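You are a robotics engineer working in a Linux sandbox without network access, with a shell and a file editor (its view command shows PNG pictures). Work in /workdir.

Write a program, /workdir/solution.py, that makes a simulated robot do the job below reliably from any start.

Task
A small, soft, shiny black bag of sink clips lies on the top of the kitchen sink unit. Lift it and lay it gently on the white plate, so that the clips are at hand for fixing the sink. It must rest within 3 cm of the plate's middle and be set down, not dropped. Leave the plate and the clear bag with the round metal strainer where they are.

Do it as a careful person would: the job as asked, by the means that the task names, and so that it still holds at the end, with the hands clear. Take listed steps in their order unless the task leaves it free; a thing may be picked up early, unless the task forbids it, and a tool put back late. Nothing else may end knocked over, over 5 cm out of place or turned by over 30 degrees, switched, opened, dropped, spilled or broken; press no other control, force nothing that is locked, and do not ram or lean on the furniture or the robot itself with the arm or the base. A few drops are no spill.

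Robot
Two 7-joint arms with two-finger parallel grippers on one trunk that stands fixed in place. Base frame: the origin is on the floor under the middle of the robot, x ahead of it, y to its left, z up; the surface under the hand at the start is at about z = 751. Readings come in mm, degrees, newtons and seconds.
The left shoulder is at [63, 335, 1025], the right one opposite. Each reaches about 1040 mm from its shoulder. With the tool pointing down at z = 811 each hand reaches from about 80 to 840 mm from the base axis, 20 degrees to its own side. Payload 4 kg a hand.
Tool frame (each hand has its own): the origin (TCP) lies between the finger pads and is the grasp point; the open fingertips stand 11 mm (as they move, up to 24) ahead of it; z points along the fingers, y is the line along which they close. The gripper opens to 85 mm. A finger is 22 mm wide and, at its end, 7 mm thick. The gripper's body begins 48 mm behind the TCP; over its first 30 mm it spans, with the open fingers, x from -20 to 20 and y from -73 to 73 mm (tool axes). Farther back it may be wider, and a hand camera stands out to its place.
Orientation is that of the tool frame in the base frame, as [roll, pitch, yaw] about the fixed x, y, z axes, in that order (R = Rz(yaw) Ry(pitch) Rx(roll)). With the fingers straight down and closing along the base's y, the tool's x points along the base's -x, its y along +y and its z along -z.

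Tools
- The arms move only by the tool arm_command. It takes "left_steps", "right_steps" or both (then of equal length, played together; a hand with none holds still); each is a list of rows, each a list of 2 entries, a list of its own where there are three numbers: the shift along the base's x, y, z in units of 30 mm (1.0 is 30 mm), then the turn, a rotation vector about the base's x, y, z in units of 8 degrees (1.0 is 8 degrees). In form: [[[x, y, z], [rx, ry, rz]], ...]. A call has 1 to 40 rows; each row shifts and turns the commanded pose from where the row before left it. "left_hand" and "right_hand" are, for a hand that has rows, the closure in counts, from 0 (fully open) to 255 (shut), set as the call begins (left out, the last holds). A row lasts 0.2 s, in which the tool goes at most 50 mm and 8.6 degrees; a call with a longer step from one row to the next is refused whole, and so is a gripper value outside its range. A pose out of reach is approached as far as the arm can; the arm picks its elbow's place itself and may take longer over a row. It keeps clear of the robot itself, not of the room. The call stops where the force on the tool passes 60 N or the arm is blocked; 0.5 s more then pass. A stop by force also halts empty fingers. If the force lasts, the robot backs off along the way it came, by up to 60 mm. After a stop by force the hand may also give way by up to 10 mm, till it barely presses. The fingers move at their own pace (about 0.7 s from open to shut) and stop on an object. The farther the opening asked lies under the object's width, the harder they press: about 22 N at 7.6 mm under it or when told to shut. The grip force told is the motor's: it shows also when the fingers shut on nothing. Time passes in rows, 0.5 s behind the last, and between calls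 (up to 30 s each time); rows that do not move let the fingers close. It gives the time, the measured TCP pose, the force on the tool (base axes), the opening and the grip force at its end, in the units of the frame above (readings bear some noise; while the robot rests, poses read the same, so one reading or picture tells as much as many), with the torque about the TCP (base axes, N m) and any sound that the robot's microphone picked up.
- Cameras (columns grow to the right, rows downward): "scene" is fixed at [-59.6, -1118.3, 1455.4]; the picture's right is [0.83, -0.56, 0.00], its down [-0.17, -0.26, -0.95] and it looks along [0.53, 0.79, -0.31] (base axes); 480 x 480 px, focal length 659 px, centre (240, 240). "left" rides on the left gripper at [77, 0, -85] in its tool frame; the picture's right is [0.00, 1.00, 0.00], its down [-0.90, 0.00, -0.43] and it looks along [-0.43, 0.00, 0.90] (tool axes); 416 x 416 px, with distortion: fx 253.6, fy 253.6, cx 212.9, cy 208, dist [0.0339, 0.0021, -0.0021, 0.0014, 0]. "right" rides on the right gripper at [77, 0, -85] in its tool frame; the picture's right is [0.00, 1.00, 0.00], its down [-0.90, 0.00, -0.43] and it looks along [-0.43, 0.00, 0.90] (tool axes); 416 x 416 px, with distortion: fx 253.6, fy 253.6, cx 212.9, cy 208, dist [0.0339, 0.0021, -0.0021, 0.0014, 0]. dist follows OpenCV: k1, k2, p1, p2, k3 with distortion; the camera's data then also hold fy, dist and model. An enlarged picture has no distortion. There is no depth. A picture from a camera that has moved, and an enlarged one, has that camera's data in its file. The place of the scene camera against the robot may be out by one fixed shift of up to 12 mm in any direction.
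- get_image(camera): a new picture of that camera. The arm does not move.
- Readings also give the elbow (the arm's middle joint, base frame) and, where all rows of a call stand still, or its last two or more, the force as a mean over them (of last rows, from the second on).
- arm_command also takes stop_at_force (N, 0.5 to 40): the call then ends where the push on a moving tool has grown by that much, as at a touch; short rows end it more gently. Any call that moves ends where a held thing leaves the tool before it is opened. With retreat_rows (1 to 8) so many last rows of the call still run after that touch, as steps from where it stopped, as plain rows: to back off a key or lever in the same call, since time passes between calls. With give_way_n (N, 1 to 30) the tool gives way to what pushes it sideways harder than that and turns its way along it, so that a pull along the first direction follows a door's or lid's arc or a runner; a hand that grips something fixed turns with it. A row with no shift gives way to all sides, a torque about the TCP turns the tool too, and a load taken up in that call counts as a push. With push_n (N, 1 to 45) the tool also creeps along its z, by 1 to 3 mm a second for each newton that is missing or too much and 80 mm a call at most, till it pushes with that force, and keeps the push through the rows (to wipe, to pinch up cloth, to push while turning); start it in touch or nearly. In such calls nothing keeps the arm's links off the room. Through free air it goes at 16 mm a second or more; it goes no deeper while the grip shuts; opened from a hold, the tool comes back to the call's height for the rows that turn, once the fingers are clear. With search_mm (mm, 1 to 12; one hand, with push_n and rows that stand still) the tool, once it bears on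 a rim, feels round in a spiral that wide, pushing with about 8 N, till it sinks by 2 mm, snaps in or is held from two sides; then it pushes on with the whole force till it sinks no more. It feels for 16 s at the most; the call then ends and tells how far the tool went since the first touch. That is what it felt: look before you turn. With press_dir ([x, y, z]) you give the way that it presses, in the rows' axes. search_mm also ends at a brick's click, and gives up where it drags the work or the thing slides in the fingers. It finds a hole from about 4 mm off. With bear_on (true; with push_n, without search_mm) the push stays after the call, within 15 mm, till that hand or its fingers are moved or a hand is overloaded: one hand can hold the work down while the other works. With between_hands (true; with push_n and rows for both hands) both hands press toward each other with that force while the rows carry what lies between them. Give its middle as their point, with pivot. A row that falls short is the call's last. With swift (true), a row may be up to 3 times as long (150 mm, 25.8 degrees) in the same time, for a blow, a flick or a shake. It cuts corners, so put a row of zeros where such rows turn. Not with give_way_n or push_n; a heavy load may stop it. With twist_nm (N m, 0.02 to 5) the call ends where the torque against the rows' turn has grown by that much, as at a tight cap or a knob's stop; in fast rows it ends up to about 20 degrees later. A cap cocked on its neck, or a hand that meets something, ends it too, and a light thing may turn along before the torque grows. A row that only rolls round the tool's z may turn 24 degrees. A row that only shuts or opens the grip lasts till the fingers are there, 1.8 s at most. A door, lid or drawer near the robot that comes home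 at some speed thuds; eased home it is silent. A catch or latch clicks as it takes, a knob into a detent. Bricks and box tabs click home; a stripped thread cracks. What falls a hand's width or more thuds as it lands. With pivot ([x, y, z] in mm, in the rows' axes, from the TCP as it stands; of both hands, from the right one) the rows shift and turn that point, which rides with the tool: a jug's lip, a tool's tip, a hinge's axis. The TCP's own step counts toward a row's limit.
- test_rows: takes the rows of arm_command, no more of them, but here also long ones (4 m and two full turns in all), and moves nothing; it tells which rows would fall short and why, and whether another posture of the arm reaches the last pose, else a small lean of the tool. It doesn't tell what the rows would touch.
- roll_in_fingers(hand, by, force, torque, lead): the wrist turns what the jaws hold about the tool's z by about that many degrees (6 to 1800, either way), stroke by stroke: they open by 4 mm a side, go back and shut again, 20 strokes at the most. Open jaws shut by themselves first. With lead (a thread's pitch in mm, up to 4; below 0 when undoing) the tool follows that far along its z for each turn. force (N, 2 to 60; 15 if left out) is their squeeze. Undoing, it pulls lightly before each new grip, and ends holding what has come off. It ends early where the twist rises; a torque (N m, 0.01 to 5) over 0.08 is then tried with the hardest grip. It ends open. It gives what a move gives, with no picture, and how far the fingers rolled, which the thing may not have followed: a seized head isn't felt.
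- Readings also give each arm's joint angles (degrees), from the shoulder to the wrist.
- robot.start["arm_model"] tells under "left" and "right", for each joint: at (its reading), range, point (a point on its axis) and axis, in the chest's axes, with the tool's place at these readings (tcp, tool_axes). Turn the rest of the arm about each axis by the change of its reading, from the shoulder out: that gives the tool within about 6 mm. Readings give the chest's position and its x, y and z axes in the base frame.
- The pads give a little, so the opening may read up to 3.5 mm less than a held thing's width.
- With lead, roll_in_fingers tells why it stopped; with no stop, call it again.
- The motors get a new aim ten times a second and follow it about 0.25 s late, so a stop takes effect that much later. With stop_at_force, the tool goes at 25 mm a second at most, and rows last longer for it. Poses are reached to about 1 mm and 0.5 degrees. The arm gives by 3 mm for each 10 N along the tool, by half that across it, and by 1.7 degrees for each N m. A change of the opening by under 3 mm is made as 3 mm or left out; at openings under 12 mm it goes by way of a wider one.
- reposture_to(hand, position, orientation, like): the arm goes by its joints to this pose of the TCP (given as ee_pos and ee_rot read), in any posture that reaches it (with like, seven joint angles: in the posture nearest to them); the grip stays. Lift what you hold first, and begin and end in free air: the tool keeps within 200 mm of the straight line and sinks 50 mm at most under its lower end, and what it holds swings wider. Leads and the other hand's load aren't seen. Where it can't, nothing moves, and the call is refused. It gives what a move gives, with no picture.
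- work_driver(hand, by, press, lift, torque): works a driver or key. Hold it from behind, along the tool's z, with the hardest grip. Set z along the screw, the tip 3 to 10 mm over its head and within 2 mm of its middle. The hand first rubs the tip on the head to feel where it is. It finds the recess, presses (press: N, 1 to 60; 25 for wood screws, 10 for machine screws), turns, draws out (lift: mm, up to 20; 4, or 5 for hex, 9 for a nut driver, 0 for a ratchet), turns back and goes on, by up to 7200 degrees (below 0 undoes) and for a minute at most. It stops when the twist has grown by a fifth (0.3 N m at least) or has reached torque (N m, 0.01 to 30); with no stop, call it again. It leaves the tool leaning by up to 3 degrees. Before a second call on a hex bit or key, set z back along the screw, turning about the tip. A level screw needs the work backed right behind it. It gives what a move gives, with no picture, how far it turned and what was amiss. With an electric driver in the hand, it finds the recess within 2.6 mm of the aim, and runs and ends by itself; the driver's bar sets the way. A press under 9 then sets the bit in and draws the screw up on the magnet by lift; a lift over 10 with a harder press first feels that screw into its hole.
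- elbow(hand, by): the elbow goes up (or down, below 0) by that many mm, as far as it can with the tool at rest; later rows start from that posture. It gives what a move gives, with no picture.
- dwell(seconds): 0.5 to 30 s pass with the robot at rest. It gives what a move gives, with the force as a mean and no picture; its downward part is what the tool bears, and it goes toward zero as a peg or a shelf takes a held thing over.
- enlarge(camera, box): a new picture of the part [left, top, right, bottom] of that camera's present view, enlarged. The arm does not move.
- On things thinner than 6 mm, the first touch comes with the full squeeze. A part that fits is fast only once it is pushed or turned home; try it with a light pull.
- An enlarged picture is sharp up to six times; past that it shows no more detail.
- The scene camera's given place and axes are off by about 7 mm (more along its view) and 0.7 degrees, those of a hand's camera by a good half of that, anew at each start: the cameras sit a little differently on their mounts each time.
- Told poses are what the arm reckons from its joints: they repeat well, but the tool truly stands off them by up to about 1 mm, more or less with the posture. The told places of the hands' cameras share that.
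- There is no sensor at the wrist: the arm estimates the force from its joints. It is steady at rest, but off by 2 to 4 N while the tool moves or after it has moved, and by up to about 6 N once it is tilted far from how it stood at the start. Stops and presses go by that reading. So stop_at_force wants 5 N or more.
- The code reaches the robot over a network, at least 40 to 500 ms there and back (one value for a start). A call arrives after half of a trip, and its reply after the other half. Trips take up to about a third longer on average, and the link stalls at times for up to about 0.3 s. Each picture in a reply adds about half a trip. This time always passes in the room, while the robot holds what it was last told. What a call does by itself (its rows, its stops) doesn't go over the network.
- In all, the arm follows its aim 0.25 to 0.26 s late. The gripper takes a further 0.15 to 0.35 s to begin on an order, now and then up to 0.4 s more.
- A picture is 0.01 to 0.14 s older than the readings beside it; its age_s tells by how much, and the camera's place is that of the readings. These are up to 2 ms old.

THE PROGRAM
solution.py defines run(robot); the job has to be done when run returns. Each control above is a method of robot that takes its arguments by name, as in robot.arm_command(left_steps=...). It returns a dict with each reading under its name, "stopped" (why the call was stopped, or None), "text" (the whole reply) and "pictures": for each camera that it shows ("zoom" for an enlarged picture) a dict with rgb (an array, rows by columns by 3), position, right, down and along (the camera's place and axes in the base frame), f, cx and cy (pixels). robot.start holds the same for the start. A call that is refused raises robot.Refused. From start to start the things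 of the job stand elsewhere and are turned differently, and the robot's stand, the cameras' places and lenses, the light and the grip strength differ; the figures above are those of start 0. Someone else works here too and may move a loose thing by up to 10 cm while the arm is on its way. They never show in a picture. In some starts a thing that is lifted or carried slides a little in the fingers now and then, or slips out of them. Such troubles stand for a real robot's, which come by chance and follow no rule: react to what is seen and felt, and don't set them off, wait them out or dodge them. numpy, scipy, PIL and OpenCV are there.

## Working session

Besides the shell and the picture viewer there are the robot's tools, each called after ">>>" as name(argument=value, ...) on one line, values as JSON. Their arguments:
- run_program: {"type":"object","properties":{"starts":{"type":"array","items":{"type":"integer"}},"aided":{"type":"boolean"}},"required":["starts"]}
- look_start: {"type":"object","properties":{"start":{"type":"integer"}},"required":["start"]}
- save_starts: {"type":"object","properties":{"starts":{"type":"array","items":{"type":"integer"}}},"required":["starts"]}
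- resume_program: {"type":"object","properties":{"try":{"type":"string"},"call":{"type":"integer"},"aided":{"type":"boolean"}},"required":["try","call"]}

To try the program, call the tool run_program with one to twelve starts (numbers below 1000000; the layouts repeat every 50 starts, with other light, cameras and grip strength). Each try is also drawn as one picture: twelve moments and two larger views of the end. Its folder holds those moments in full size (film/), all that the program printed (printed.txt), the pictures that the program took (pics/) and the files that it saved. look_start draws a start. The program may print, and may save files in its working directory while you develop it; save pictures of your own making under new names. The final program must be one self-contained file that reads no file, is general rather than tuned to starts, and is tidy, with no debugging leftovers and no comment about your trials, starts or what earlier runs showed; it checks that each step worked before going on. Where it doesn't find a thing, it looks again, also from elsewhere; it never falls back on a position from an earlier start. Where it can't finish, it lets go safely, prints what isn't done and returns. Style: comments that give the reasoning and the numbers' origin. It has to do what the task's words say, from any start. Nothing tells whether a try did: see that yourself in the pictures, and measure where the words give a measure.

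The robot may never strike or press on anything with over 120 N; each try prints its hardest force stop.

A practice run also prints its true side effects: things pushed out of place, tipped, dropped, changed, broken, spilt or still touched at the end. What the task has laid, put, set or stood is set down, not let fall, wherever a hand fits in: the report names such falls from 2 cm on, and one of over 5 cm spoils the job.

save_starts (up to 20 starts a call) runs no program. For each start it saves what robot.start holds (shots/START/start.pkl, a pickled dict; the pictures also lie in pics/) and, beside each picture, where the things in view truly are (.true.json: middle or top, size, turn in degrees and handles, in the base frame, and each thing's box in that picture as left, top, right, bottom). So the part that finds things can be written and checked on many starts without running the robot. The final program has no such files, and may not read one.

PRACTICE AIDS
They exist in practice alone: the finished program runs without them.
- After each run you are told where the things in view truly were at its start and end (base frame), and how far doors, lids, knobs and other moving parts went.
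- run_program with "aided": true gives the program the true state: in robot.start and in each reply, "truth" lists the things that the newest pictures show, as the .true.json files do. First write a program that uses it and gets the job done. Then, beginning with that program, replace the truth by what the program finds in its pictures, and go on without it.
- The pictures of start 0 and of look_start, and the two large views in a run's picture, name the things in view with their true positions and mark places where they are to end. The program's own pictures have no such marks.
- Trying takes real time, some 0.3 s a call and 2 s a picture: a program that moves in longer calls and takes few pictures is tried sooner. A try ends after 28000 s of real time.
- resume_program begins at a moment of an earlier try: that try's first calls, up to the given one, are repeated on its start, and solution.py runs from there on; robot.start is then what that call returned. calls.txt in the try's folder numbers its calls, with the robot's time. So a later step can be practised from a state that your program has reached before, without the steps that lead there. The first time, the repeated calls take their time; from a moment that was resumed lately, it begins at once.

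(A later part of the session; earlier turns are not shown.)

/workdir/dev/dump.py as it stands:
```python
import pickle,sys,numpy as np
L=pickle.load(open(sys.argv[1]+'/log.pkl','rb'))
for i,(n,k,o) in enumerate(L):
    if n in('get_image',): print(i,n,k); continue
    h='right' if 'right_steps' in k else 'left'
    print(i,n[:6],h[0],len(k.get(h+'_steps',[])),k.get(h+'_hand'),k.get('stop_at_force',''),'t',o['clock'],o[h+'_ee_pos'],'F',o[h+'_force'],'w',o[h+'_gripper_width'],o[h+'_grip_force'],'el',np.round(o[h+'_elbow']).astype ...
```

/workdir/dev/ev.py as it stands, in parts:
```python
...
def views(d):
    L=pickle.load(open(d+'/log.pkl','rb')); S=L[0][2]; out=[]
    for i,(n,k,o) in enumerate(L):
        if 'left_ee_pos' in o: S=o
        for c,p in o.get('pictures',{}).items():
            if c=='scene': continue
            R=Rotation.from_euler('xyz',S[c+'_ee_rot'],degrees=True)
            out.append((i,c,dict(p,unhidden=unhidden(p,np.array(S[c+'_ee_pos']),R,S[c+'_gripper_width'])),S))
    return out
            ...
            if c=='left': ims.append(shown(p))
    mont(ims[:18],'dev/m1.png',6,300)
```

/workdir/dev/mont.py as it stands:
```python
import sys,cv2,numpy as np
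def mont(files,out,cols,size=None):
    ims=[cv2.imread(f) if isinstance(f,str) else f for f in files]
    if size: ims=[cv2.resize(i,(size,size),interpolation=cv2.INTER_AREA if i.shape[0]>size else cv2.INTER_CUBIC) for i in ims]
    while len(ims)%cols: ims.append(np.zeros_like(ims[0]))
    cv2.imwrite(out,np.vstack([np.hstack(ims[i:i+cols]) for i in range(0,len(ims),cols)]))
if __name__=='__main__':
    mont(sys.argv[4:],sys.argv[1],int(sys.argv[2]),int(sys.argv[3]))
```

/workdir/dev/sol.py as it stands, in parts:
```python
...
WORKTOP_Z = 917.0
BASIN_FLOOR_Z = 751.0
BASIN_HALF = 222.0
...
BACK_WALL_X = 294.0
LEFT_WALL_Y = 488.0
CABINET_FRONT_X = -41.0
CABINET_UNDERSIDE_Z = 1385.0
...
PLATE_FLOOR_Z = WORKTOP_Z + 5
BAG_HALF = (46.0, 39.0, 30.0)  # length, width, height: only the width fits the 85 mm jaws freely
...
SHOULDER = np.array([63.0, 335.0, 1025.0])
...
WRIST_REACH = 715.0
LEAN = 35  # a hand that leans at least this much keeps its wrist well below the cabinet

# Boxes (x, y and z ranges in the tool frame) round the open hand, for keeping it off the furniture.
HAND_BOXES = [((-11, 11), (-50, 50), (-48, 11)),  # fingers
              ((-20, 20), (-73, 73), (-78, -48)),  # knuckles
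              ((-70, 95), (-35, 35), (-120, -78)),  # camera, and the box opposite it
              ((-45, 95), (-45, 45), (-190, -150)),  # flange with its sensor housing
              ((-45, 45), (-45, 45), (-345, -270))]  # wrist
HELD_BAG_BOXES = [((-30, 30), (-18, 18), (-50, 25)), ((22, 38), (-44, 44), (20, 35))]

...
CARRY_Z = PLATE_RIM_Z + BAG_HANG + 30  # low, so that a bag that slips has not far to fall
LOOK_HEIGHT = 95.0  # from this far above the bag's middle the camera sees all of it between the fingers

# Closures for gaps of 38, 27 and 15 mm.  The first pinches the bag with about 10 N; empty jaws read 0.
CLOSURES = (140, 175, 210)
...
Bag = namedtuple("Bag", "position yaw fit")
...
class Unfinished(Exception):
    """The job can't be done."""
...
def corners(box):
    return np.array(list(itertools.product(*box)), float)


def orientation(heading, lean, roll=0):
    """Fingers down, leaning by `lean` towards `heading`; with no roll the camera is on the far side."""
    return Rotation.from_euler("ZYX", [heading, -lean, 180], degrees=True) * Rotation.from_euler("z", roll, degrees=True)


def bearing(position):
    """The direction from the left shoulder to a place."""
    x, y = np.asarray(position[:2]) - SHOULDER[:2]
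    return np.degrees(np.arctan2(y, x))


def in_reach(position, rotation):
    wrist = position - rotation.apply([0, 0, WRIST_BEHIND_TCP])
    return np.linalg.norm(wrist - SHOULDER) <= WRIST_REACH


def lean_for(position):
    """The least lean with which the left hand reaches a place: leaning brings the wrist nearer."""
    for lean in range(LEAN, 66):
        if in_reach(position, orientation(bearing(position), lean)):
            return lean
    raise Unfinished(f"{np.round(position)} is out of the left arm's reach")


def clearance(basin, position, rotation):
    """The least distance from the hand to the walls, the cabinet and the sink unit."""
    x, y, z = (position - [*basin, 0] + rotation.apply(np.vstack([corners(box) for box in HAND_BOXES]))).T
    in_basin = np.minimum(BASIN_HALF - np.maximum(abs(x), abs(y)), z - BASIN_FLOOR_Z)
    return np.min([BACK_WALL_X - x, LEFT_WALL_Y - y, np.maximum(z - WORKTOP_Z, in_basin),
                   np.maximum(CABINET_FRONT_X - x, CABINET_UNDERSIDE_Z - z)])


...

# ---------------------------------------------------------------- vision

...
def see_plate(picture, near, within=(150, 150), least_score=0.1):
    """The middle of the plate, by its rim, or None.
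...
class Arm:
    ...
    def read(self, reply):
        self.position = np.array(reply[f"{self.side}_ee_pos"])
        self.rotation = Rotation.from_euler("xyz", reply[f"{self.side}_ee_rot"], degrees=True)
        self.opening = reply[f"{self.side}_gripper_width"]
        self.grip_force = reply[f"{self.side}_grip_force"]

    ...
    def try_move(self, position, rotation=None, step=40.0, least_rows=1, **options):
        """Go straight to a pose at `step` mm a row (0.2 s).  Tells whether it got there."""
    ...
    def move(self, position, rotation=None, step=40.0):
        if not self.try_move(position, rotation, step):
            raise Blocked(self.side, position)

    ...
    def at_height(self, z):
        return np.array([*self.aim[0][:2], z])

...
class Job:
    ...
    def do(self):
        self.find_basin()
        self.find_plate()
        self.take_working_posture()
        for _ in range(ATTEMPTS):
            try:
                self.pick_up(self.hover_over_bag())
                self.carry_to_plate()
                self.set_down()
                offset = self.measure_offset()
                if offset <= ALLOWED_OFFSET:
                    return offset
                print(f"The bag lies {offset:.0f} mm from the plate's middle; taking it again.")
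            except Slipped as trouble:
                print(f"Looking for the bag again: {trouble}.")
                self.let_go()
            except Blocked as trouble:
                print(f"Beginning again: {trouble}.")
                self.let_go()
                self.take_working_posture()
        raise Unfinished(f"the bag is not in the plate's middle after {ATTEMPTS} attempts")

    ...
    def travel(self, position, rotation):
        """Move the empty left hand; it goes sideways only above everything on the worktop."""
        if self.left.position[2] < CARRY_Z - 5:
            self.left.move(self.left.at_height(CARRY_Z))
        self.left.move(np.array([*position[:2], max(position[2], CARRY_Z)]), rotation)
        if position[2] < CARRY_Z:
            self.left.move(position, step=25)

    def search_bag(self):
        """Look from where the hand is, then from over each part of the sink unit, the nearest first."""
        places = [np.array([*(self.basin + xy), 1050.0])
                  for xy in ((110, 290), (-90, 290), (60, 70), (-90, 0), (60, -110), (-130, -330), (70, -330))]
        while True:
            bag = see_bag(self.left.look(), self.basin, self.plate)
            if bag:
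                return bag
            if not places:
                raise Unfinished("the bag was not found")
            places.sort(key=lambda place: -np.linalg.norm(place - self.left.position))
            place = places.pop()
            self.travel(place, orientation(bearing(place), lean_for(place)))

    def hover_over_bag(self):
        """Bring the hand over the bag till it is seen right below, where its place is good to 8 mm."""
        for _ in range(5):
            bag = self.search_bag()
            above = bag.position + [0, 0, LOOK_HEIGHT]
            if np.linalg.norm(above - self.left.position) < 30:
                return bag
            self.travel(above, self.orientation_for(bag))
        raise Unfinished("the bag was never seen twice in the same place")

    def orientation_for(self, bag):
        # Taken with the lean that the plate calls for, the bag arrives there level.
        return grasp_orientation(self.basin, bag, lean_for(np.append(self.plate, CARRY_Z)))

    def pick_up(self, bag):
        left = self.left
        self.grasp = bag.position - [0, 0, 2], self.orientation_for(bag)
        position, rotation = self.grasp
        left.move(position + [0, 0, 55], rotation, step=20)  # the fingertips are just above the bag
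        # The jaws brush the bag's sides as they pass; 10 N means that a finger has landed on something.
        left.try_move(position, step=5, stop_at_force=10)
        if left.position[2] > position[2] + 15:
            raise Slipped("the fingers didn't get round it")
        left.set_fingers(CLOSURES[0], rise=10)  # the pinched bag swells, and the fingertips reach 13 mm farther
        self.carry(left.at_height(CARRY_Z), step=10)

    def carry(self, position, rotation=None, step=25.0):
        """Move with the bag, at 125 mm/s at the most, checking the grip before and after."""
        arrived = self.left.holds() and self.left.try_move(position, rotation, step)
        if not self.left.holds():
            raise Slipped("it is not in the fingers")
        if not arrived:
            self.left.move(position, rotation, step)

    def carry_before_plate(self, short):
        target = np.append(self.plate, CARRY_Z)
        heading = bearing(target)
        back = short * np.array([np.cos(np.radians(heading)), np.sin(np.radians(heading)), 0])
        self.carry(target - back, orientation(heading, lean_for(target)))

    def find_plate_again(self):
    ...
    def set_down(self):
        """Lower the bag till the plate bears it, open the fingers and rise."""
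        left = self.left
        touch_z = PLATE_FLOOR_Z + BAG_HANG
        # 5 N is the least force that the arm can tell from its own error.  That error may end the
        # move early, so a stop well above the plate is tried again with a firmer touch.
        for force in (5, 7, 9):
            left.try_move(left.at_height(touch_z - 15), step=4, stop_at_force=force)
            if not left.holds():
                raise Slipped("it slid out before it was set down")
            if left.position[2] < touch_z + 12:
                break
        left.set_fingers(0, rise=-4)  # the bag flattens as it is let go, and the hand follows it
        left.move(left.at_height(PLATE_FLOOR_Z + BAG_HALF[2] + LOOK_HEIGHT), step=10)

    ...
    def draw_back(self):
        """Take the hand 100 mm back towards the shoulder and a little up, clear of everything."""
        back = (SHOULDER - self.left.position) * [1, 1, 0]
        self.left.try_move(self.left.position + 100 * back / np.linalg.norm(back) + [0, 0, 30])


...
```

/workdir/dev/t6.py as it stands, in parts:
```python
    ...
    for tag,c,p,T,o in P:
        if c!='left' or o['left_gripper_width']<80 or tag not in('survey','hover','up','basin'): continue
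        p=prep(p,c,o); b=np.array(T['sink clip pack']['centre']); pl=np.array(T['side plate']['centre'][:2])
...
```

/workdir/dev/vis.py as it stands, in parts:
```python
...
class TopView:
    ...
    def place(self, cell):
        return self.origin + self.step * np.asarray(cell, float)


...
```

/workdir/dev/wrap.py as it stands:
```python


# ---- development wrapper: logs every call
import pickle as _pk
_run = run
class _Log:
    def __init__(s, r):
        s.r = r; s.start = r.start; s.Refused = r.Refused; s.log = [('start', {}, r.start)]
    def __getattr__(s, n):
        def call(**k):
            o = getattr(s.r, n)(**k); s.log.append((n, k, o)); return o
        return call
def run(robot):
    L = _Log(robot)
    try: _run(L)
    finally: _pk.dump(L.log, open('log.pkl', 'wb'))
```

```bash
cd /workdir; python3 - <<'E'
s=open('dev/sol.py').read()
def rep(a,b):
    global s
    assert s.count(a)==1,(s.count(a),a); s=s.replace(a,b)
a=s.index("HAND_BOXES = ["); b=s.index("HELD_BAG_BOXES =")
s=s[:a]+'''HAND_BOXES = [((-11, 11), (-50, 50), (-48, 11)),  # fingers
              ((-20, 20), (-73, 73), (-78, -48)),  # knuckles
              ((-70, 95), (-25, 25), (-120, -78)),  # camera, and the box opposite it
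              ((40, 95), (-45, 45), (-190, -150)),  # sensor housing on the flange
              ((-40, 40), (-40, 40), (-345, -78))]  # body and wrist
'''+s[b:]
a=s.index("def clearance("); b=s.index("# ---------------------------------------------------------------- vision")
s=s[:a]+'''def clearance(basin, points):
    """The least distance from any of the points to the walls, the cabinet and the sink unit."""
    x, y, z = (points - [*basin, 0]).T
    in_basin = np.minimum(BASIN_HALF - np.maximum(abs(x), abs(y)), z - BASIN_FLOOR_Z)
    return np.min([BACK_WALL_X - x, LEFT_WALL_Y - y, np.maximum(z - WORKTOP_Z, in_basin),
                   np.maximum(CABINET_FRONT_X - x, CABINET_UNDERSIDE_Z - z)])


def plan_grasp(basin, bag, wanted_lean):
    """The best pose in which the hand can go straight down to the bag and up again.

    In the open that is across the bag's middle, with the wanted lean.  Near a wall the hand may
    have to stand more upright, roll, or take the bag 20 mm off its middle.
    """
    def cost(choice):
        heading, lean, roll, shift = choice
        skew = abs((heading - roll - bag.yaw + 90) % 180 - 90)
        # Along the bag is about as good as 25 degrees askew, since its seams give way.
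        return (min(skew, 90 - skew + 25) + abs(lean - wanted_lean) / 2 + abs(heading - straight) / 5
                + abs(roll) / 2 + 2 * abs(shift))

    hand = np.vstack([corners((x, y, np.linspace(*z, 1 + (z[1] - z[0]) // 15))) for x, y, z in HAND_BOXES])
    straight = 5 * round(bearing(bag.position) / 5)
    # These ranges keep the wrist off its joint limits.
    choices = itertools.product(range(straight - 40, straight + 41, 5), range(wanted_lean, -16, -5),
                                range(-90, 91, 15), (0, -20, 20))
    for heading, lean, roll, shift in sorted(choices, key=cost):
        rotation = orientation(heading, lean, roll)
        bottom = bag.position + shift * direction(heading - roll)
        top = np.append(bottom[:2], max(CARRY_Z, bottom[2] + LOOK_HEIGHT))
        level = abs(rotation.apply([0, 1, 0])[2]) < 0.25  # one open finger is at most 20 mm lower
        if level and all(in_reach(end, rotation) and clearance(basin, end + rotation.apply(hand)) >= 8
                         for end in (bottom, top)):
            return bottom, rotation
    raise Unfinished("it lies where the hand doesn't fit")


'''+s[b:]
rep('''def bearing(position):''','''def direction(heading):
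    return np.array([np.cos(np.radians(heading)), np.sin(np.radians(heading)), 0])


def bearing(position):''')
rep('''        heading = bearing(target)
        back = short * np.array([np.cos(np.radians(heading)), np.sin(np.radians(heading)), 0])
        self.carry(target - back, orientation(heading, lean_for(target)))
''','''        self.carry(target - short * direction(bearing(target)), orientation(bearing(target), lean_for(target)))
''')
rep('''        back = (SHOULDER - self.left.position) * [1, 1, 0]
        self.left.try_move(self.left.position + 100 * back / np.linalg.norm(back) + [0, 0, 30])
''','''        self.left.try_move(self.left.position - 100 * direction(bearing(self.left.position)) + [0, 0, 30])
''')
a=s.index("    def hover_over_bag"); b=s.index("        left.move(position + [0, 0, 55]")
s=s[:a]+'''    def hover_over_bag(self):
        """Bring the hand over the bag till it is seen right below, where its place is good to 8 mm."""
        # Taken with the lean that the plate calls for, the bag arrives there level.
        lean = lean_for(np.append(self.plate, CARRY_Z))
        for _ in range(5):
            position, rotation = plan_grasp(self.basin, self.search_bag(), lean)
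            above = position + [0, 0, LOOK_HEIGHT]
            right_below = np.linalg.norm(above - self.left.position) < 30
            if not right_below or (rotation * self.left.rotation.inv()).magnitude() > np.radians(15):
                self.travel(above, rotation)
            if right_below:
                return position, rotation
        raise Unfinished("it was never seen twice in the same place")

    def pick_up(self):
        left = self.left
        position, rotation = self.grasp = self.hover_over_bag()
'''+s[b:]
rep("self.pick_up(self.hover_over_bag())","self.pick_up()")
rep("left.move(position + [0, 0, 55], rotation, step=20)","left.move(position + [0, 0, 53], rotation, step=20)")
rep("left.try_move(position, step=5, stop_at_force=10)","left.try_move(position - [0, 0, 2], step=5, stop_at_force=10)")
open('dev/sol.py','w').write(s)
E
cat > dev/t9.py <<'E'
import sys,time; sys.path.insert(0,'dev')
from sol import *
for B in ([511,82],[561,-18],[661,32]):
  B=np.array(B,float); print(B); t=time.time()
  for z,xs,ys in ((781,(-176,-140,-60,60,120,176),(176,150,100,0,-100,-150,-176)),(947,(13,113,213),(415,380,315,250,-330))):
    for y in ys:
        row=[]
        for x in xs:
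            bag=Bag(np.array([*(B+[x,y]),z]),-20,1)
            try:
                p,R=plan_grasp(B,bag,37); a=R.apply([0,0,1]); xx=R.apply([1,0,0])
                row.append('l%3d@%4d y%4d s%2d'%(np.degrees(np.arccos(-a[2])),np.degrees(np.arctan2(a[1],a[0])),np.degrees(np.arctan2(xx[1],xx[0])),np.linalg.norm(p-bag.position)+.1))
            except Unfinished: row.append(' '*9+'-'+' '*9)
        print('%5d'%y,' | '.join(row))
  print(time.time()-t)
E
python3 dev/t9.py
```

```text
[511.  82.]
  176          -          | l 12@ 125 y-100 s20 | l 13@ 130 y -95 s20 | l 13@ 130 y -95 s20 | l 13@ 130 y -95 s20 |          -         
  150 l 12@ 165 y -30 s20 | l 12@ 140 y -40 s 0 | l 31@  19 y   2 s 0 | l 31@  19 y   2 s 0 | l 31@  19 y   2 s 0 | l 37@  24 y  25 s 0
  100 l 12@ 160 y -20 s20 | l  3@ 160 y -20 s 0 | l 31@ -20 y -20 s 0 | l 37@ -20 y -20 s 0 | l 37@ -20 y -20 s 0 | l 37@ -20 y -20 s 0
    0 l 12@ 160 y -20 s20 | l  3@ 160 y -20 s 0 | l 31@ -20 y -20 s 0 | l 37@ -20 y -20 s 0 | l 37@ -20 y -20 s 0 | l 37@ -20 y -20 s 0
 -100 l 12@ 160 y -20 s20 | l  3@ 160 y -20 s 0 | l 31@ -20 y -20 s 0 | l 37@ -20 y -20 s 0 | l 37@ -20 y -20 s 0 | l 37@ -20 y -20 s 0
 -150 l 12@ 160 y  40 s20 | l 31@ -95 y-112 s 0 | l 31@ -25 y -25 s 0 | l 37@ -25 y -25 s 0 | l 37@ -25 y -25 s 0 | l 37@ -25 y -25 s 0
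 -176          -          | l 37@ -95 y -95 s 0 | l 37@ -65 y -65 s 0 | l 37@ -65 y -65 s 0 | l 37@ -65 y -65 s 0 | l 37@ -40 y -39 s20
  415 l 31@  19 y   2 s 0 | l 31@  19 y   2 s 0 | l 31@  19 y   2 s 0
  380 l 31@ -15 y -14 s 0 | l 31@ -15 y -14 s 0 | l 31@ -15 y -14 s 0
  315 l 37@ -20 y -20 s 0 | l 37@ -20 y -20 s 0 | l 37@ -20 y -20 s 0
  250 l 37@ -20 y -20 s 0 | l 37@ -20 y -20 s 0 | l 37@ -20 y -20 s 0
 -330 l 37@ -20 y -20 s 0 | l 37@ -20 y -20 s 0 |          -         
3.0315260887145996
[561. -18.]
  176          -          | l 12@ 115 y -49 s20 | l 12@ 125 y-100 s20 | l 12@ 125 y-100 s20 |          -          |          -         
  150 l 12@ 165 y -30 s20 | l 12@ 140 y -40 s 0 | l 12@ 140 y -40 s 0 | l 31@  19 y   2 s 0 | l 31@  19 y   2 s 0 | l 37@  24 y  25 s 0
  100 l 12@ 160 y -20 s20 | l  3@ 160 y -20 s 0 | l 31@ -20 y -20 s 0 | l 37@ -20 y -20 s 0 | l 37@ -20 y -20 s 0 | l 37@ -20 y -20 s 0
    0 l 12@ 160 y -20 s20 | l  3@ 160 y -20 s 0 | l 31@ -20 y -20 s 0 | l 37@ -20 y -20 s 0 | l 37@ -20 y -20 s 0 | l 37@ -20 y -20 s 0
 -100 l 12@ 160 y -20 s20 | l  3@ 160 y -20 s 0 | l 31@ -20 y -20 s 0 | l 37@ -20 y -20 s 0 | l 37@ -20 y -20 s 0 | l 37@ -20 y -20 s 0
 -150 l 12@ 160 y  40 s20 | l 31@ -95 y-112 s 0 | l 31@ -25 y -25 s 0 | l 37@ -25 y -25 s 0 | l 37@ -25 y -25 s 0 | l 37@ -25 y -25 s 0
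 -176          -          | l 37@ -95 y -95 s 0 | l 37@ -65 y -65 s 0 | l 37@ -65 y -65 s 0 | l 37@ -65 y -65 s 0 | l 37@ -40 y -39 s20
  415 l 31@  19 y   2 s 0 | l 31@  19 y   2 s 0 | l 31@  19 y   2 s 0
  380 l 31@ -15 y -14 s 0 | l 31@ -15 y -14 s 0 | l 31@ -15 y -14 s 0
  315 l 37@ -20 y -20 s 0 | l 37@ -20 y -20 s 0 | l 37@ -20 y -20 s 0
  250 l 37@ -20 y -20 s 0 | l 37@ -20 y -20 s 0 | l 37@ -20 y -20 s 0
 -330 l 37@ -35 y -35 s20 |          -          |          -         
3.184682846069336
[661.  32.]
  176          -          | l 12@ 125 y-100 s20 | l 12@ 125 y-100 s20 |          -          |          -          |          -         
  150 l 12@ 165 y -30 s20 | l 12@ 140 y -40 s 0 | l 31@  19 y   2 s 0 | l 31@  19 y   2 s 0 | l 31@  19 y   2 s 0 | l 37@  24 y  25 s 0
  100 l 12@ 160 y -20 s20 | l  3@ 160 y -20 s 0 | l 31@ -20 y -20 s 0 | l 37@ -20 y -20 s 0 | l 37@ -20 y -20 s 0 | l 37@ -20 y -20 s 0
    0 l 12@ 160 y -20 s20 | l  3@ 160 y -20 s 0 | l 31@ -20 y -20 s 0 | l 37@ -20 y -20 s 0 | l 37@ -20 y -20 s 0 | l 37@ -20 y -20 s 0
 -100 l 12@ 175 y  10 s20 | l  3@ 160 y -20 s 0 | l 31@ -20 y -20 s 0 | l 37@ -20 y -20 s 0 | l 37@ -20 y -20 s 0 | l 37@ -20 y -20 s20
 -150          -          | l 16@ -80 y -48 s 0 | l 31@ -25 y -25 s 0 | l 37@ -25 y -25 s 0 | l 37@ -25 y -25 s 0 |          -         
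 -176          -          |          -          | l 37@ -65 y -65 s 0 | l 37@ -65 y -65 s 0 | l 37@ -40 y -39 s20 |          -         
  415 l 31@  19 y   2 s 0 | l 31@  19 y   2 s 0 | l 37@  19 y  20 s 0
  380 l 31@ -15 y -14 s 0 | l 31@ -15 y -14 s 0 | l 31@  -5 y -22 s 0
  315 l 37@ -20 y -20 s 0 | l 37@ -20 y -20 s 0 | l 37@ -20 y -20 s 0
  250 l 37@ -20 y -20 s 0 | l 37@ -20 y -20 s 0 | l 37@ -20 y -20 s 0
 -330          -          |          -          |          -         
4.152390718460083
```

```bash
cd /workdir; python3 - <<'E'
s=open('dev/sol.py').read()
def rep(a,b):
    global s
    assert s.count(a)==1,(s.count(a),a); s=s.replace(a,b)
rep("range(wanted_lean, -16, -5)","range(wanted_lean + 20, -16, -5)")
rep('''def lean_for(position):
    """The least lean with which the left hand reaches a place: leaning brings the wrist nearer."""
    for lean in range(LEAN, 66):
        if in_reach(position, orientation(bearing(position), lean)):
            return lean
    raise Unfinished(f"{np.round(position)} is out of the left arm's reach")
''','''def lean_for(place):
    """The least lean with which the left hand gets above a place: leaning brings the wrist nearer."""
    for lean in range(LEAST_LEAN, 66):
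        if in_reach(np.append(place[:2], LOOK_Z), orientation(bearing(place), lean)):
            return lean
    raise Unfinished(f"{np.round(place)} is out of the left arm's reach")


def pointing_at(place):
    return orientation(bearing(place), lean_for(place))
''')
rep("LEAN = 35  #","LEAST_LEAN = 35  #")
rep('''between the fingers
''','''between the fingers
LOOK_Z = PLATE_FLOOR_Z + BAG_HALF[2] + LOOK_HEIGHT
''')
rep("left.at_height(PLATE_FLOOR_Z + BAG_HALF[2] + LOOK_HEIGHT)","left.at_height(LOOK_Z)")
rep("lean_for(np.append(self.plate, CARRY_Z))","lean_for(self.plate)")
rep("orientation(bearing(place), lean_for(place)))\n\n    def hover","pointing_at(place))\n\n    def hover")
rep('''        target = np.append(self.plate, CARRY_Z)
        self.carry(target - short * direction(bearing(target)), orientation(bearing(target), lean_for(target)))
''','''        self.carry(np.append(self.plate, CARRY_Z) - short * direction(bearing(self.plate)), pointing_at(self.plate))
''')
rep("np.array([*(self.basin + xy), 1050.0])","np.append(self.basin + xy, LOOK_Z)")
open('dev/sol.py','w').write(s)
E
(cat dev/sol.py dev/fault.py; echo "KINDS=['slip']") > solution.py; python3 -c "import solution"; python3 dev/t9.py | grep -- -330
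```

```text
 -330 l 37@ -20 y -20 s 0 | l 37@ -20 y -20 s 0 | l 47@ -20 y -20 s 0
 -330 l 47@ -20 y -20 s 0 | l 56@ -25 y -25 s 0 |          -         
 -330 l 52@ -20 y -20 s 0 | l 56@ -25 y -25 s20 |          -         
```

>>> run_program(starts=[400,405,410,411,401,403,406,407,408,409,412,413])

```text
start 400: the program ran to its end; ended at 75 s after 41 calls; force stops 0; side effects: none; picture: runs/010_start400/film.png
truly, at the start (base frame, mm): sink clip pack middle [674.0, 297.0, 947.0]; side plate middle [594.0, -336.0, 927.0], turned -128.0 degrees; strainer kit bag middle [420.0, 320.0, 935.0]; bagged sink strainer middle [420.0, 320.0, 928.0], turned -90.0 degrees
truly, at the end (base frame, mm): sink clip pack middle [575.0, -341.0, 944.0]; side plate middle [594.0, -336.0, 927.0], turned -128.0 degrees
fault slip 0.12
Looking for the bag again: it is not in the fingers.
Done: the bag lies 8 mm from the plate's middle.

start 405: the program ran to its end; ended at 93 s after 45 calls; force stops 0; side effects: none; picture: runs/010_start405/film.png
truly, at the start (base frame, mm): sink clip pack middle [674.0, 347.0, 947.0]; side plate middle [665.0, -315.0, 927.0], turned 65.0 degrees; strainer kit bag middle [420.0, 370.0, 935.0]; bagged sink strainer middle [420.0, 370.0, 928.0], turned -90.0 degrees
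truly, at the end (base frame, mm): sink clip pack middle [671.0, -321.0, 944.0]; side plate middle [665.0, -315.0, 927.0], turned 65.0 degrees
fault slip 0.09
Looking for the bag again: it is not in the fingers.
Done: the bag lies 11 mm from the plate's middle.

start 410: the program ran to its end; ended at 110 s after 55 calls; force stops 0; side effects: none; picture: runs/010_start410/film.png
truly, at the start (base frame, mm): sink clip pack middle [624.0, 397.0, 947.0]; side plate middle [354.0, -221.0, 927.0], turned 8.0 degrees; strainer kit bag middle [370.0, 420.0, 935.0]; bagged sink strainer middle [370.0, 420.0, 928.0], turned -90.0 degrees
truly, at the end (base frame, mm): sink clip pack middle [309.0, -274.0, 950.0]; side plate middle [305.0, -263.0, 927.0], turned 14.0 degrees
fault slip 0.82
Looking for the bag again: it is not in the fingers.
The bag lies 24 mm from the plate's middle; taking it again.
Done: the bag lies 10 mm from the plate's middle.

start 411: the program ran to its end; ended at 65 s after 35 calls; force stops 0; side effects: none; picture: runs/010_start411/film.png
truly, at the start (base frame, mm): sink clip pack middle [624.0, 347.0, 947.0]; side plate middle [328.0, -288.0, 927.0], turned -57.0 degrees; strainer kit bag middle [370.0, 370.0, 935.0]; bagged sink strainer middle [370.0, 370.0, 928.0], turned -90.0 degrees
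truly, at the end (base frame, mm): sink clip pack middle [331.0, -302.0, 950.0]; side plate middle [328.0, -288.0, 927.0], turned -57.0 degrees
fault slip 0.09
Looking for the bag again: it is not in the fingers.
Done: the bag lies 17 mm from the plate's middle.

start 401: the program ran to its end; ended at 85 s after 45 calls; force stops 0; side effects: none; picture: runs/010_start401/film.png
truly, at the start (base frame, mm): sink clip pack middle [674.0, 347.0, 947.0]; side plate middle [409.0, -300.0, 927.0], turned 175.0 degrees; strainer kit bag middle [420.0, 370.0, 935.0]; bagged sink strainer middle [420.0, 370.0, 928.0], turned -90.0 degrees
truly, at the end (base frame, mm): sink clip pack middle [391.0, -290.0, 950.0]; side plate middle [409.0, -300.0, 927.0], turned 175.0 degrees
fault slip 0.25
Looking for the bag again: it is not in the fingers.
Done: the bag lies 20 mm from the plate's middle.

start 403: the program ran to its end; ended at 78 s after 41 calls; force stops 0; side effects: none; picture: runs/010_start403/film.png
truly, at the start (base frame, mm): sink clip pack middle [724.0, 347.0, 947.0]; side plate middle [443.0, -272.0, 927.0], turned -87.0 degrees; strainer kit bag middle [470.0, 370.0, 935.0]; bagged sink strainer middle [470.0, 370.0, 928.0], turned -90.0 degrees
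truly, at the end (base frame, mm): sink clip pack middle [452.0, -271.0, 949.0]; side plate middle [443.0, -272.0, 927.0], turned -87.0 degrees
fault slip 0.47
Looking for the bag again: it is not in the fingers.
Done: the bag lies 14 mm from the plate's middle.

start 406: the program ran to its end; ended at 78 s after 38 calls; force stops 0; side effects: none; picture: runs/010_start406/film.png
truly, at the start (base frame, mm): sink clip pack middle [624.0, 297.0, 947.0]; side plate middle [542.0, -335.0, 927.0], turned -58.0 degrees; strainer kit bag middle [370.0, 320.0, 935.0]; bagged sink strainer middle [370.0, 320.0, 928.0], turned -90.0 degrees
truly, at the end (base frame, mm): sink clip pack middle [540.0, -332.0, 950.0]; side plate middle [542.0, -335.0, 927.0], turned -58.0 degrees
fault slip 0.8
Looking for the bag again: it is not in the fingers.
Done: the bag lies 9 mm from the plate's middle.

start 407: the program ran to its end; ended at 87 s after 44 calls; force stops 0; side effects: none; picture: runs/010_start407/film.png
truly, at the start (base frame, mm): sink clip pack middle [724.0, 347.0, 947.0]; side plate middle [488.0, -311.0, 927.0], turned -180.0 degrees; strainer kit bag middle [470.0, 370.0, 935.0]; bagged sink strainer middle [470.0, 370.0, 928.0], turned -90.0 degrees
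truly, at the end (base frame, mm): sink clip pack middle [480.0, -301.0, 952.0]; side plate middle [488.0, -311.0, 927.0], turned -179.0 degrees
fault slip 0.76
Looking for the bag again: it is not in the fingers.
Done: the bag lies 12 mm from the plate's middle.

start 408: the program ran to its end; ended at 69 s after 38 calls; force stops 0; side effects: none; picture: runs/010_start408/film.png
truly, at the start (base frame, mm): sink clip pack middle [624.0, 347.0, 947.0]; side plate middle [474.0, -317.0, 927.0], turned -153.0 degrees; strainer kit bag middle [370.0, 370.0, 935.0]; bagged sink strainer middle [370.0, 370.0, 928.0], turned -90.0 degrees
truly, at the end (base frame, mm): sink clip pack middle [475.0, -323.0, 945.0]; side plate middle [474.0, -317.0, 927.0], turned -153.0 degrees
fault slip 0.09
Looking for the bag again: it is not in the fingers.
Done: the bag lies 5 mm from the plate's middle.

start 409: the program ran to its end; ended at 76 s after 38 calls; force stops 0; side effects: none; picture: runs/010_start409/film.png
truly, at the start (base frame, mm): sink clip pack middle [724.0, 347.0, 947.0]; side plate middle [493.0, -303.0, 927.0], turned -155.0 degrees; strainer kit bag middle [470.0, 370.0, 935.0]; bagged sink strainer middle [470.0, 370.0, 928.0], turned -90.0 degrees
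truly, at the end (base frame, mm): sink clip pack middle [498.0, -305.0, 948.0]; side plate middle [493.0, -303.0, 927.0], turned -155.0 degrees
fault slip 0.47
Looking for the bag again: it is not in the fingers.
Done: the bag lies 8 mm from the plate's middle.

start 412: the program ran to its end; ended at 69 s after 35 calls; force stops 0; side effects: none; picture: runs/010_start412/film.png
truly, at the start (base frame, mm): sink clip pack middle [674.0, 347.0, 947.0]; side plate middle [626.0, -298.0, 927.0], turned 132.0 degrees; strainer kit bag middle [420.0, 370.0, 935.0]; bagged sink strainer middle [420.0, 370.0, 928.0], turned -90.0 degrees
truly, at the end (base frame, mm): sink clip pack middle [632.0, -317.0, 950.0]; side plate middle [626.0, -298.0, 927.0], turned 132.0 degrees
fault slip 0.08
Looking for the bag again: it is not in the fingers.
Done: the bag lies 12 mm from the plate's middle.

start 413: the program ran to its end; ended at 74 s after 38 calls; force stops 0; side effects: none; picture: runs/010_start413/film.png
truly, at the start (base frame, mm): sink clip pack middle [624.0, 347.0, 947.0]; side plate middle [515.0, -303.0, 927.0], turned 57.0 degrees; strainer kit bag middle [370.0, 370.0, 935.0]; bagged sink strainer middle [370.0, 370.0, 928.0], turned -90.0 degrees
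truly, at the end (base frame, mm): sink clip pack middle [514.0, -307.0, 949.0]; side plate middle [515.0, -303.0, 927.0], turned 57.0 degrees
fault slip 0.21
Looking for the bag again: it is not in the fingers.
Done: the bag lies 3 mm from the plate's middle.
```

```bash
cd /workdir; python3 dev/dump.py runs/010_start410 | cut -c1-175; python3 - <<'E'
import sys; sys.path.insert(0,'dev')
from ev import *
ims=[]
for i,c,p,S in views('runs/010_start410')[2:]:
    im=p['rgb'][...,::-1].copy(); q=see_plate(p,np.array([330,-240.]))
    cv2.putText(im,'%d %s'%(i,None if q is None else q.round()),(5,25),0,.7,(0,255,255),2); ims.append(im)
mont(ims,'dev/m1.png',6,300)
E
```

```text
0 start l 0 None  t 0.0 [378.7, 261.3, 1170.6] F [0.0, 0.0, 0.0] w 85.3 0.1 el [80, 357, 1444] q [-39, 5, -56, 81, 4, 96, 164]  
1 arm_co r 5 0  t 2.2 [299.3, -262.5, 1179.5] F [1.0, -0.5, 0.5] w 85.3 0.1 el [-62, -393, 1423] q [25, -19, 2, 99, 6, 86, 157]  
2 get_image {'camera': 'right'}
3 arm_co r 8 0  t 4.9 [269.0, -549.7, 1189.8] F [1.0, -0.6, -0.2] w 85.3 0.0 el [-20, -458, 1418] q [54, -22, 69, 82, 21, 105, 169]  
4 arm_co l 3 0  t 6.2 [328.9, 179.6, 1110.8] F [-2.3, 0.8, 1.9] w 85.3 0.0 el [58, 339, 1446] q [-31, 1, -61, 94, 1, 85, 150]  
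5 repost l 0 None  t 15.0 [520.0, 259.8, 1069.7] F [-1.5, 2.7, 0.2] w 85.3 0.1 el [25, 191, 1421] q [110, 19, 116, 124, -47, 24, 37]  
6 get_image {'camera': 'left'}
7 arm_co l 5 0  t 18.3 [627.5, 390.4, 1043.4] F [-0.4, 1.0, 0.4] w 85.3 0.1 el [208, 219, 1403] q [40, 25, 69, 102, -53, 45, 52]  
8 get_image {'camera': 'left'}
9 arm_co l 3 0  t 20.3 [629.7, 398.9, 1000.5] F [-2.4, 0.3, 1.2] w 85.3 0.1 el [238, 251, 1398] q [26, 27, 58, 104, -63, 46, 73]  
10 arm_co l 11 0 10 t 23.2 [628.6, 399.4, 945.2] F [-2.1, -1.3, 0.8] w 85.3 0.1 el [267, 255, 1384] q [22, 31, 52, 109, -74, 41, 84]  
11 arm_co l 5 140  t 24.9 [630.2, 399.3, 959.7] F [-1.3, 3.1, 4.1] w 41.2 12.2 el [259, 255, 1388] q [23, 30, 53, 108, -71, 42, 82]  
12 arm_co l 6 140  t 27.6 [629.7, 399.9, 1012.6] F [-2.6, 1.1, 0.2] w 40.7 9.1 el [233, 251, 1400] q [27, 26, 59, 103, -61, 47, 70]  
13 arm_co l 20 140  t 32.4 [361.1, -8.2, 1011.4] F [-1.8, 1.8, -1.0] w 40.7 8.8 el [70, 314, 1445] q [79, 2, 34, 123, -15, 21, 19]  
14 arm_co l 2 0  t 33.6 [334.9, -50.0, 1012.9] F [-0.9, 2.2, 1.4] w 85.3 0.0 el [71, 297, 1444] q [82, 4, 31, 121, -13, 21, 15]  
15 arm_co l 3 0  t 34.9 [335.0, -49.3, 1012.8] F [-0.9, 2.3, 1.3] w 85.3 0.1 el [71, 298, 1444] q [82, 4, 31, 121, -13, 21, 16]  
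16 arm_co l 4 140  t 37.0 [334.6, -48.9, 1012.3] F [-2.1, 2.4, 0.9] w 38.4 0.1 el [71, 298, 1444] q [82, 4, 31, 121, -13, 21, 16]  
17 arm_co l 5 175  t 39.1 [334.6, -48.9, 1012.3] F [-2.0, 2.4, 0.9] w 26.5 0.0 el [71, 298, 1444] q [82, 4, 31, 121, -13, 21, 16]  
18 arm_co l 5 210  t 41.2 [334.5, -48.9, 1012.3] F [-2.0, 2.4, 0.9] w 14.5 0.1 el [71, 298, 1444] q [82, 4, 31, 121, -13, 21, 16]  
19 arm_co l 5 0  t 43.9 [334.5, -48.9, 1012.3] F [-2.0, 2.3, 0.9] w 85.3 0.1 el [71, 298, 1444] q [82, 4, 31, 121, -13, 21, 16]  
20 arm_co l 2 0  t 45.0 [335.1, -48.7, 1042.4] F [-1.7, 1.0, 0.0] w 85.3 0.0 el [68, 318, 1445] q [83, 1, 32, 117, -6, 27, 9]  
21 get_image {'camera': 'left'}
22 arm_co l 14 0  t 49.7 [357.5, -56.5, 1013.2] F [-2.7, 1.2, 0.3] w 85.3 0.0 el [142, 90, 1361] q [73, 36, 46, 71, -28, 92, -75]  
23 arm_co l 6 0  t 51.6 [357.5, -56.0, 876.1] F [-0.9, 1.6, -0.7] w 85.3 0.2 el [156, 50, 1324] q [72, 44, 42, 84, -33, 73, -68]  
24 get_image {'camera': 'left'}
25 arm_co l 4 0  t 53.7 [357.0, -55.8, 1013.1] F [-0.3, 0.3, 0.7] w 85.3 0.0 el [141, 92, 1362] q [73, 36, 46, 71, -28, 92, -75]  
26 arm_co l 12 0  t 56.8 [371.7, -74.2, 1012.6] F [-0.2, 0.1, 0.6] w 85.3 0.0 el [133, 192, 1416] q [64, 21, 25, 90, -22, 61, 7]  
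27 arm_co l 6 0  t 58.7 [371.7, -73.9, 875.4] F [-0.8, 2.1, 1.5] w 85.3 0.1 el [172, 141, 1384] q [61, 31, 20, 103, -32, 40, 19]  
28 arm_co l 3 0  t 60.0 [371.7, -74.2, 833.6] F [-1.3, 0.5, 1.4] w 85.3 0.0 el [193, 125, 1368] q [58, 35, 17, 105, -35, 34, 23]  
29 arm_co l 11 0 10 t 62.9 [372.0, -73.8, 779.2] F [-1.6, 0.8, 1.8] w 85.3 0.5 el [224, 107, 1341] q [55, 41, 12, 107, -41, 26, 29]  
30 arm_co l 5 140  t 64.7 [371.4, -74.5, 791.5] F [-1.6, 1.5, 4.0] w 44.1 11.8 el [218, 111, 1348] q [55, 40, 13, 107, -40, 28, 28]  
31 arm_co l 23 140  t 70.2 [371.8, -74.3, 1012.3] F [0.0, 0.3, -1.9] w 40.3 7.4 el [133, 192, 1415] q [64, 21, 25, 90, -22, 61, 8]  
32 arm_co l 5 140  t 71.9 [294.9, -110.6, 1013.2] F [-0.5, 2.8, -1.1] w 40.3 7.2 el [78, 271, 1441] q [78, 8, 19, 116, -11, 22, 12]  
33 get_image {'camera': 'left'}
34 arm_co l 7 140  t 74.4 [307.8, -264.8, 1012.4] F [-1.9, 3.2, -0.3] w 40.3 7.1 el [105, 149, 1402] q [78, 26, 16, 91, -17, 30, 14]  
35 get_image {'camera': 'left'}
36 arm_co l 1 140  t 75.7 [308.2, -264.1, 1012.2] F [-2.8, 1.9, -0.4] w 40.3 7.2 el [105, 150, 1402] q [78, 26, 16, 91, -17, 30, 14]  
37 arm_co l 15 140 5 t 79.0 [308.6, -264.5, 972.0] F [0.0, 0.6, 0.8] w 40.7 8.3 el [116, 135, 1393] q [76, 29, 13, 94, -18, 23, 16] stopped in row 13 (left hand): the force 
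38 arm_co l 5 0  t 81.9 [307.8, -264.1, 966.0] F [-1.6, 1.0, -0.3] w 84.8 0.5 el [117, 133, 1392] q [75, 29, 12, 95, -18, 22, 16]  
39 arm_co l 8 0  t 84.2 [308.4, -263.9, 1045.8] F [-1.5, 0.0, 1.0] w 84.8 0.1 el [102, 161, 1408] q [78, 24, 16, 87, -14, 35, 12]  
40 get_image {'camera': 'left'}
41 get_image {'camera': 'left'}
42 arm_co l 3 0  t 86.8 [310.1, -239.4, 998.6] F [-1.4, 0.7, 0.4] w 84.8 0.1 el [102, 160, 1407] q [78, 24, 16, 96, -14, 26, 11]  
43 arm_co l 11 0 10 t 89.7 [310.0, -239.6, 943.0] F [-1.1, 1.2, 1.6] w 84.8 0.3 el [118, 136, 1394] q [75, 29, 12, 101, -16, 17, 13]  
44 arm_co l 5 140  t 92.1 [311.3, -240.3, 958.3] F [-1.4, 3.1, 6.0] w 42.8 18.3 el [114, 143, 1398] q [76, 27, 13, 100, -16, 18, 12]  
45 arm_co l 6 140  t 94.1 [310.4, -239.2, 1009.9] F [-2.2, -1.1, -2.0] w 41.2 12.1 el [98, 163, 1409] q [79, 24, 18, 95, -15, 28, 11]  
46 arm_co l 5 140  t 95.8 [259.5, -147.7, 1010.1] F [-1.2, 0.5, -1.4] w 41.2 12.8 el [78, 251, 1438] q [81, 11, 17, 113, -11, 22, 11]  
47 get_image {'camera': 'left'}
48 arm_co l 6 140  t 98.2 [309.1, -264.4, 1010.0] F [-1.1, 2.1, -0.7] w 41.2 12.8 el [106, 147, 1401] q [78, 26, 16, 90, -17, 30, 14]  
49 get_image {'camera': 'left'}
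50 arm_co l 1 140  t 99.4 [305.3, -264.0, 1010.7] F [0.3, 2.3, -2.0] w 41.2 12.8 el [104, 149, 1402] q [78, 26, 16, 91, -16, 30, 14]  
51 arm_co l 15 140 5 t 102.5 [304.8, -264.0, 969.0] F [-0.5, 1.2, -1.3] w 41.2 12.2 el [114, 134, 1393] q [76, 29, 13, 95, -18, 23, 16] stopped in row 12 (left hand): the forc
52 arm_co l 5 0  t 104.8 [305.1, -263.8, 965.2] F [-0.3, 0.8, -1.0] w 85.3 0.0 el [115, 132, 1392] q [76, 29, 13, 95, -18, 23, 16]  
53 arm_co l 9 0  t 107.3 [305.3, -263.5, 1047.3] F [-2.5, 1.4, -1.3] w 85.3 0.0 el [100, 162, 1408] q [78, 24, 16, 87, -14, 36, 11]  
54 get_image {'camera': 'left'}
55 arm_co l 3 0  t 109.5 [268.1, -170.4, 1077.1] F [-1.9, 1.4, 1.1] w 85.3 0.0 el [76, 261, 1440] q [82, 9, 18, 101, -7, 35, 7]  
```

View /workdir/dev/m1.png

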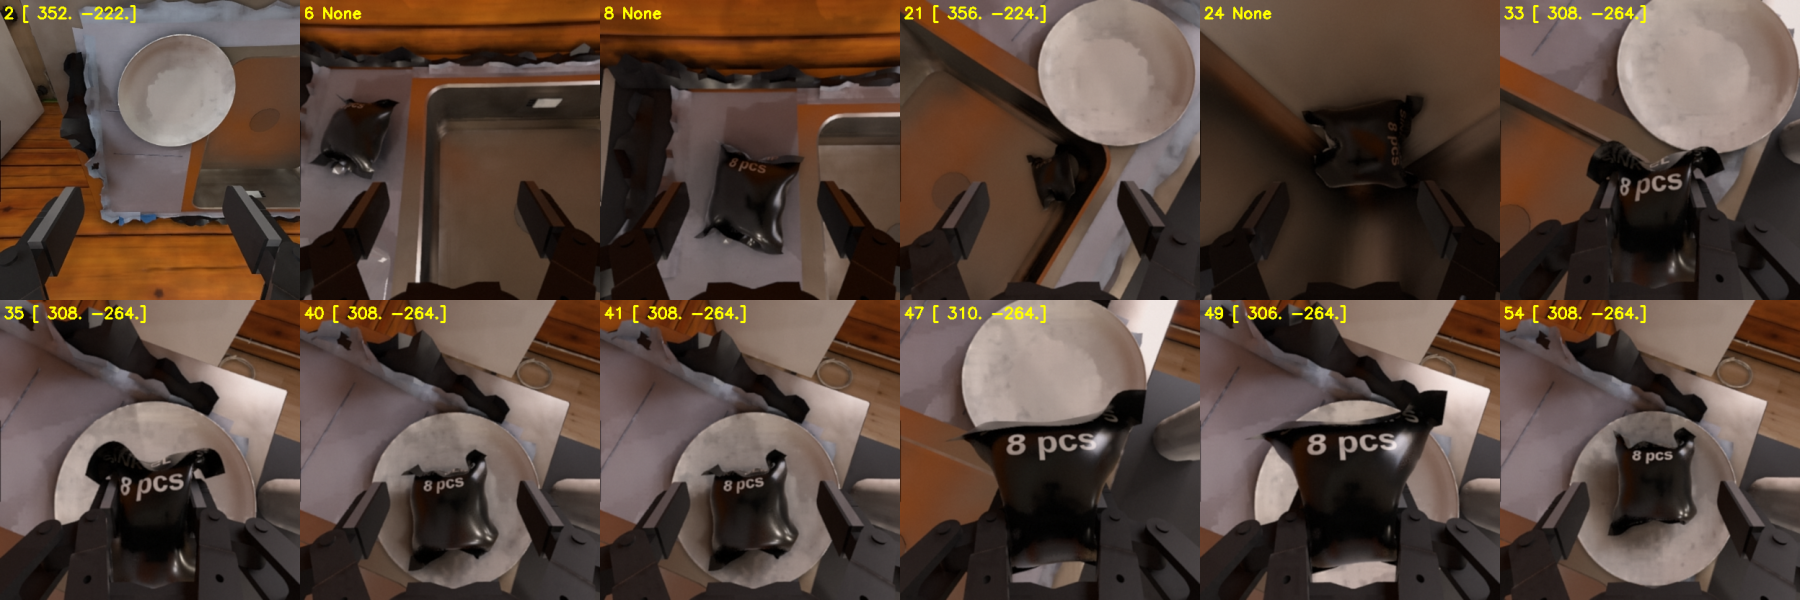

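```bash
cd /workdir; python3 - <<'E'
import sys; sys.path.insert(0,'dev')
from ev import *
ims=[]
for n in (400,405,408,411,412,407):
    V=views(f'runs/010_start{n}')
    W=[v for v in V if v[3]['left_ee_pos'][2]<950 and v[1]=='left']
    H=[v for v in V if v[3]['left_gripper_width']<70 and v[1]=='left']
    first=[v for v in V if v[0]>12][0]
    for i,c,p,S in (first,W[-1],H[-2],V[-1]):
        im=p['rgb'][...,::-1].copy(); cv2.putText(im,'%d %d'%(n,i),(5,25),0,.7,(0,255,255),2); ims.append(im)
mont([ims[4*j+i] for i in range(4) for j in range(6)],'dev/m1.png',6,300)
E
cat dev/sol.py dev/wrap.py > solution.py
```

```text
Traceback (most recent call last):
  File "<stdin>", line 9, in <module>
IndexError: list index out of range
```

View /workdir/dev/m1.png

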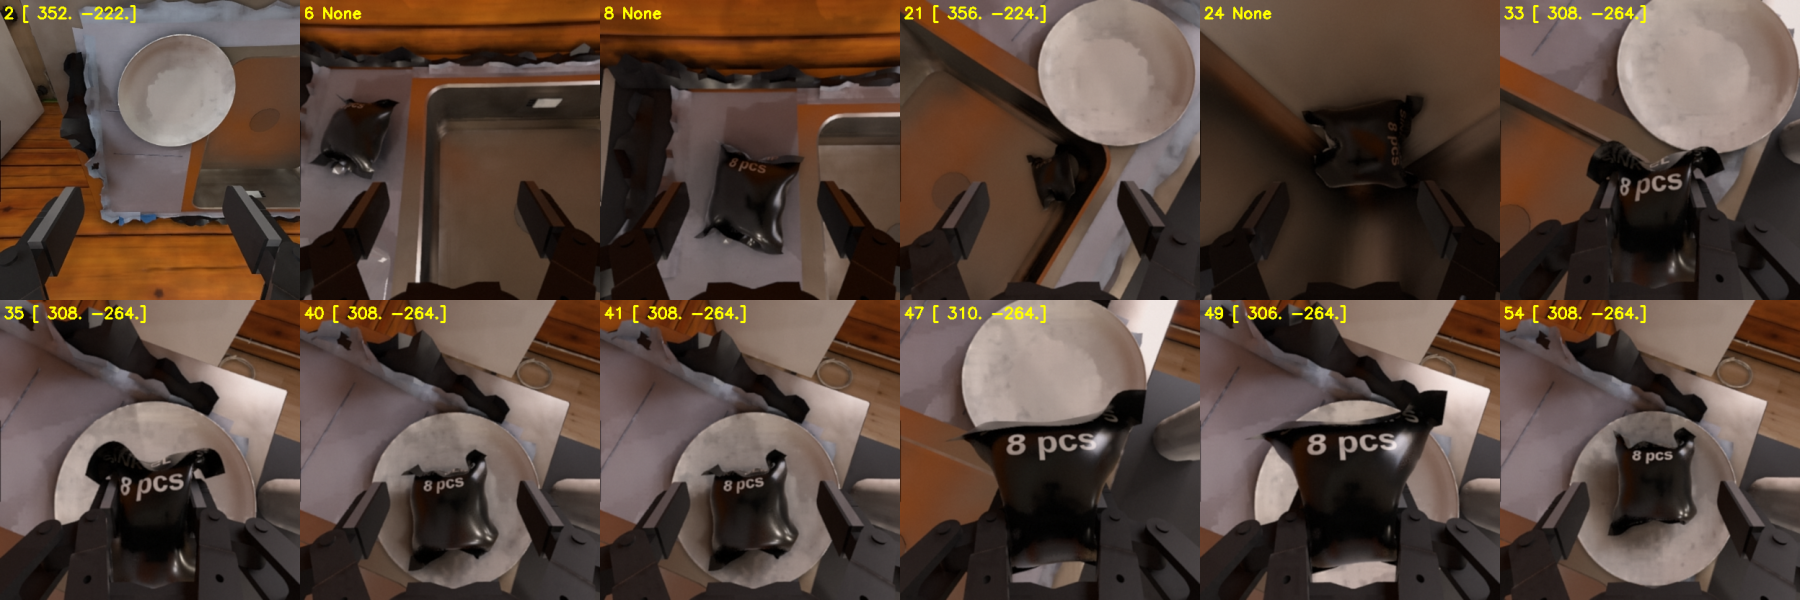

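>>> run_program(starts=[410])

```text
start 410: the program ran to its end; ended at 46 s after 22 calls; force stops 0; side effects: none; picture: runs/011_start410/film.png
truly, at the start (base frame, mm): sink clip pack middle [624.0, 397.0, 947.0]; side plate middle [354.0, -221.0, 927.0], turned 8.0 degrees; strainer kit bag middle [370.0, 420.0, 935.0]; bagged sink strainer middle [370.0, 420.0, 928.0], turned -90.0 degrees
truly, at the end (base frame, mm): sink clip pack middle [355.0, -222.0, 949.0]; side plate middle [354.0, -221.0, 927.0], turned 8.0 degrees
Done: the bag lies 5 mm from the plate's middle.
```

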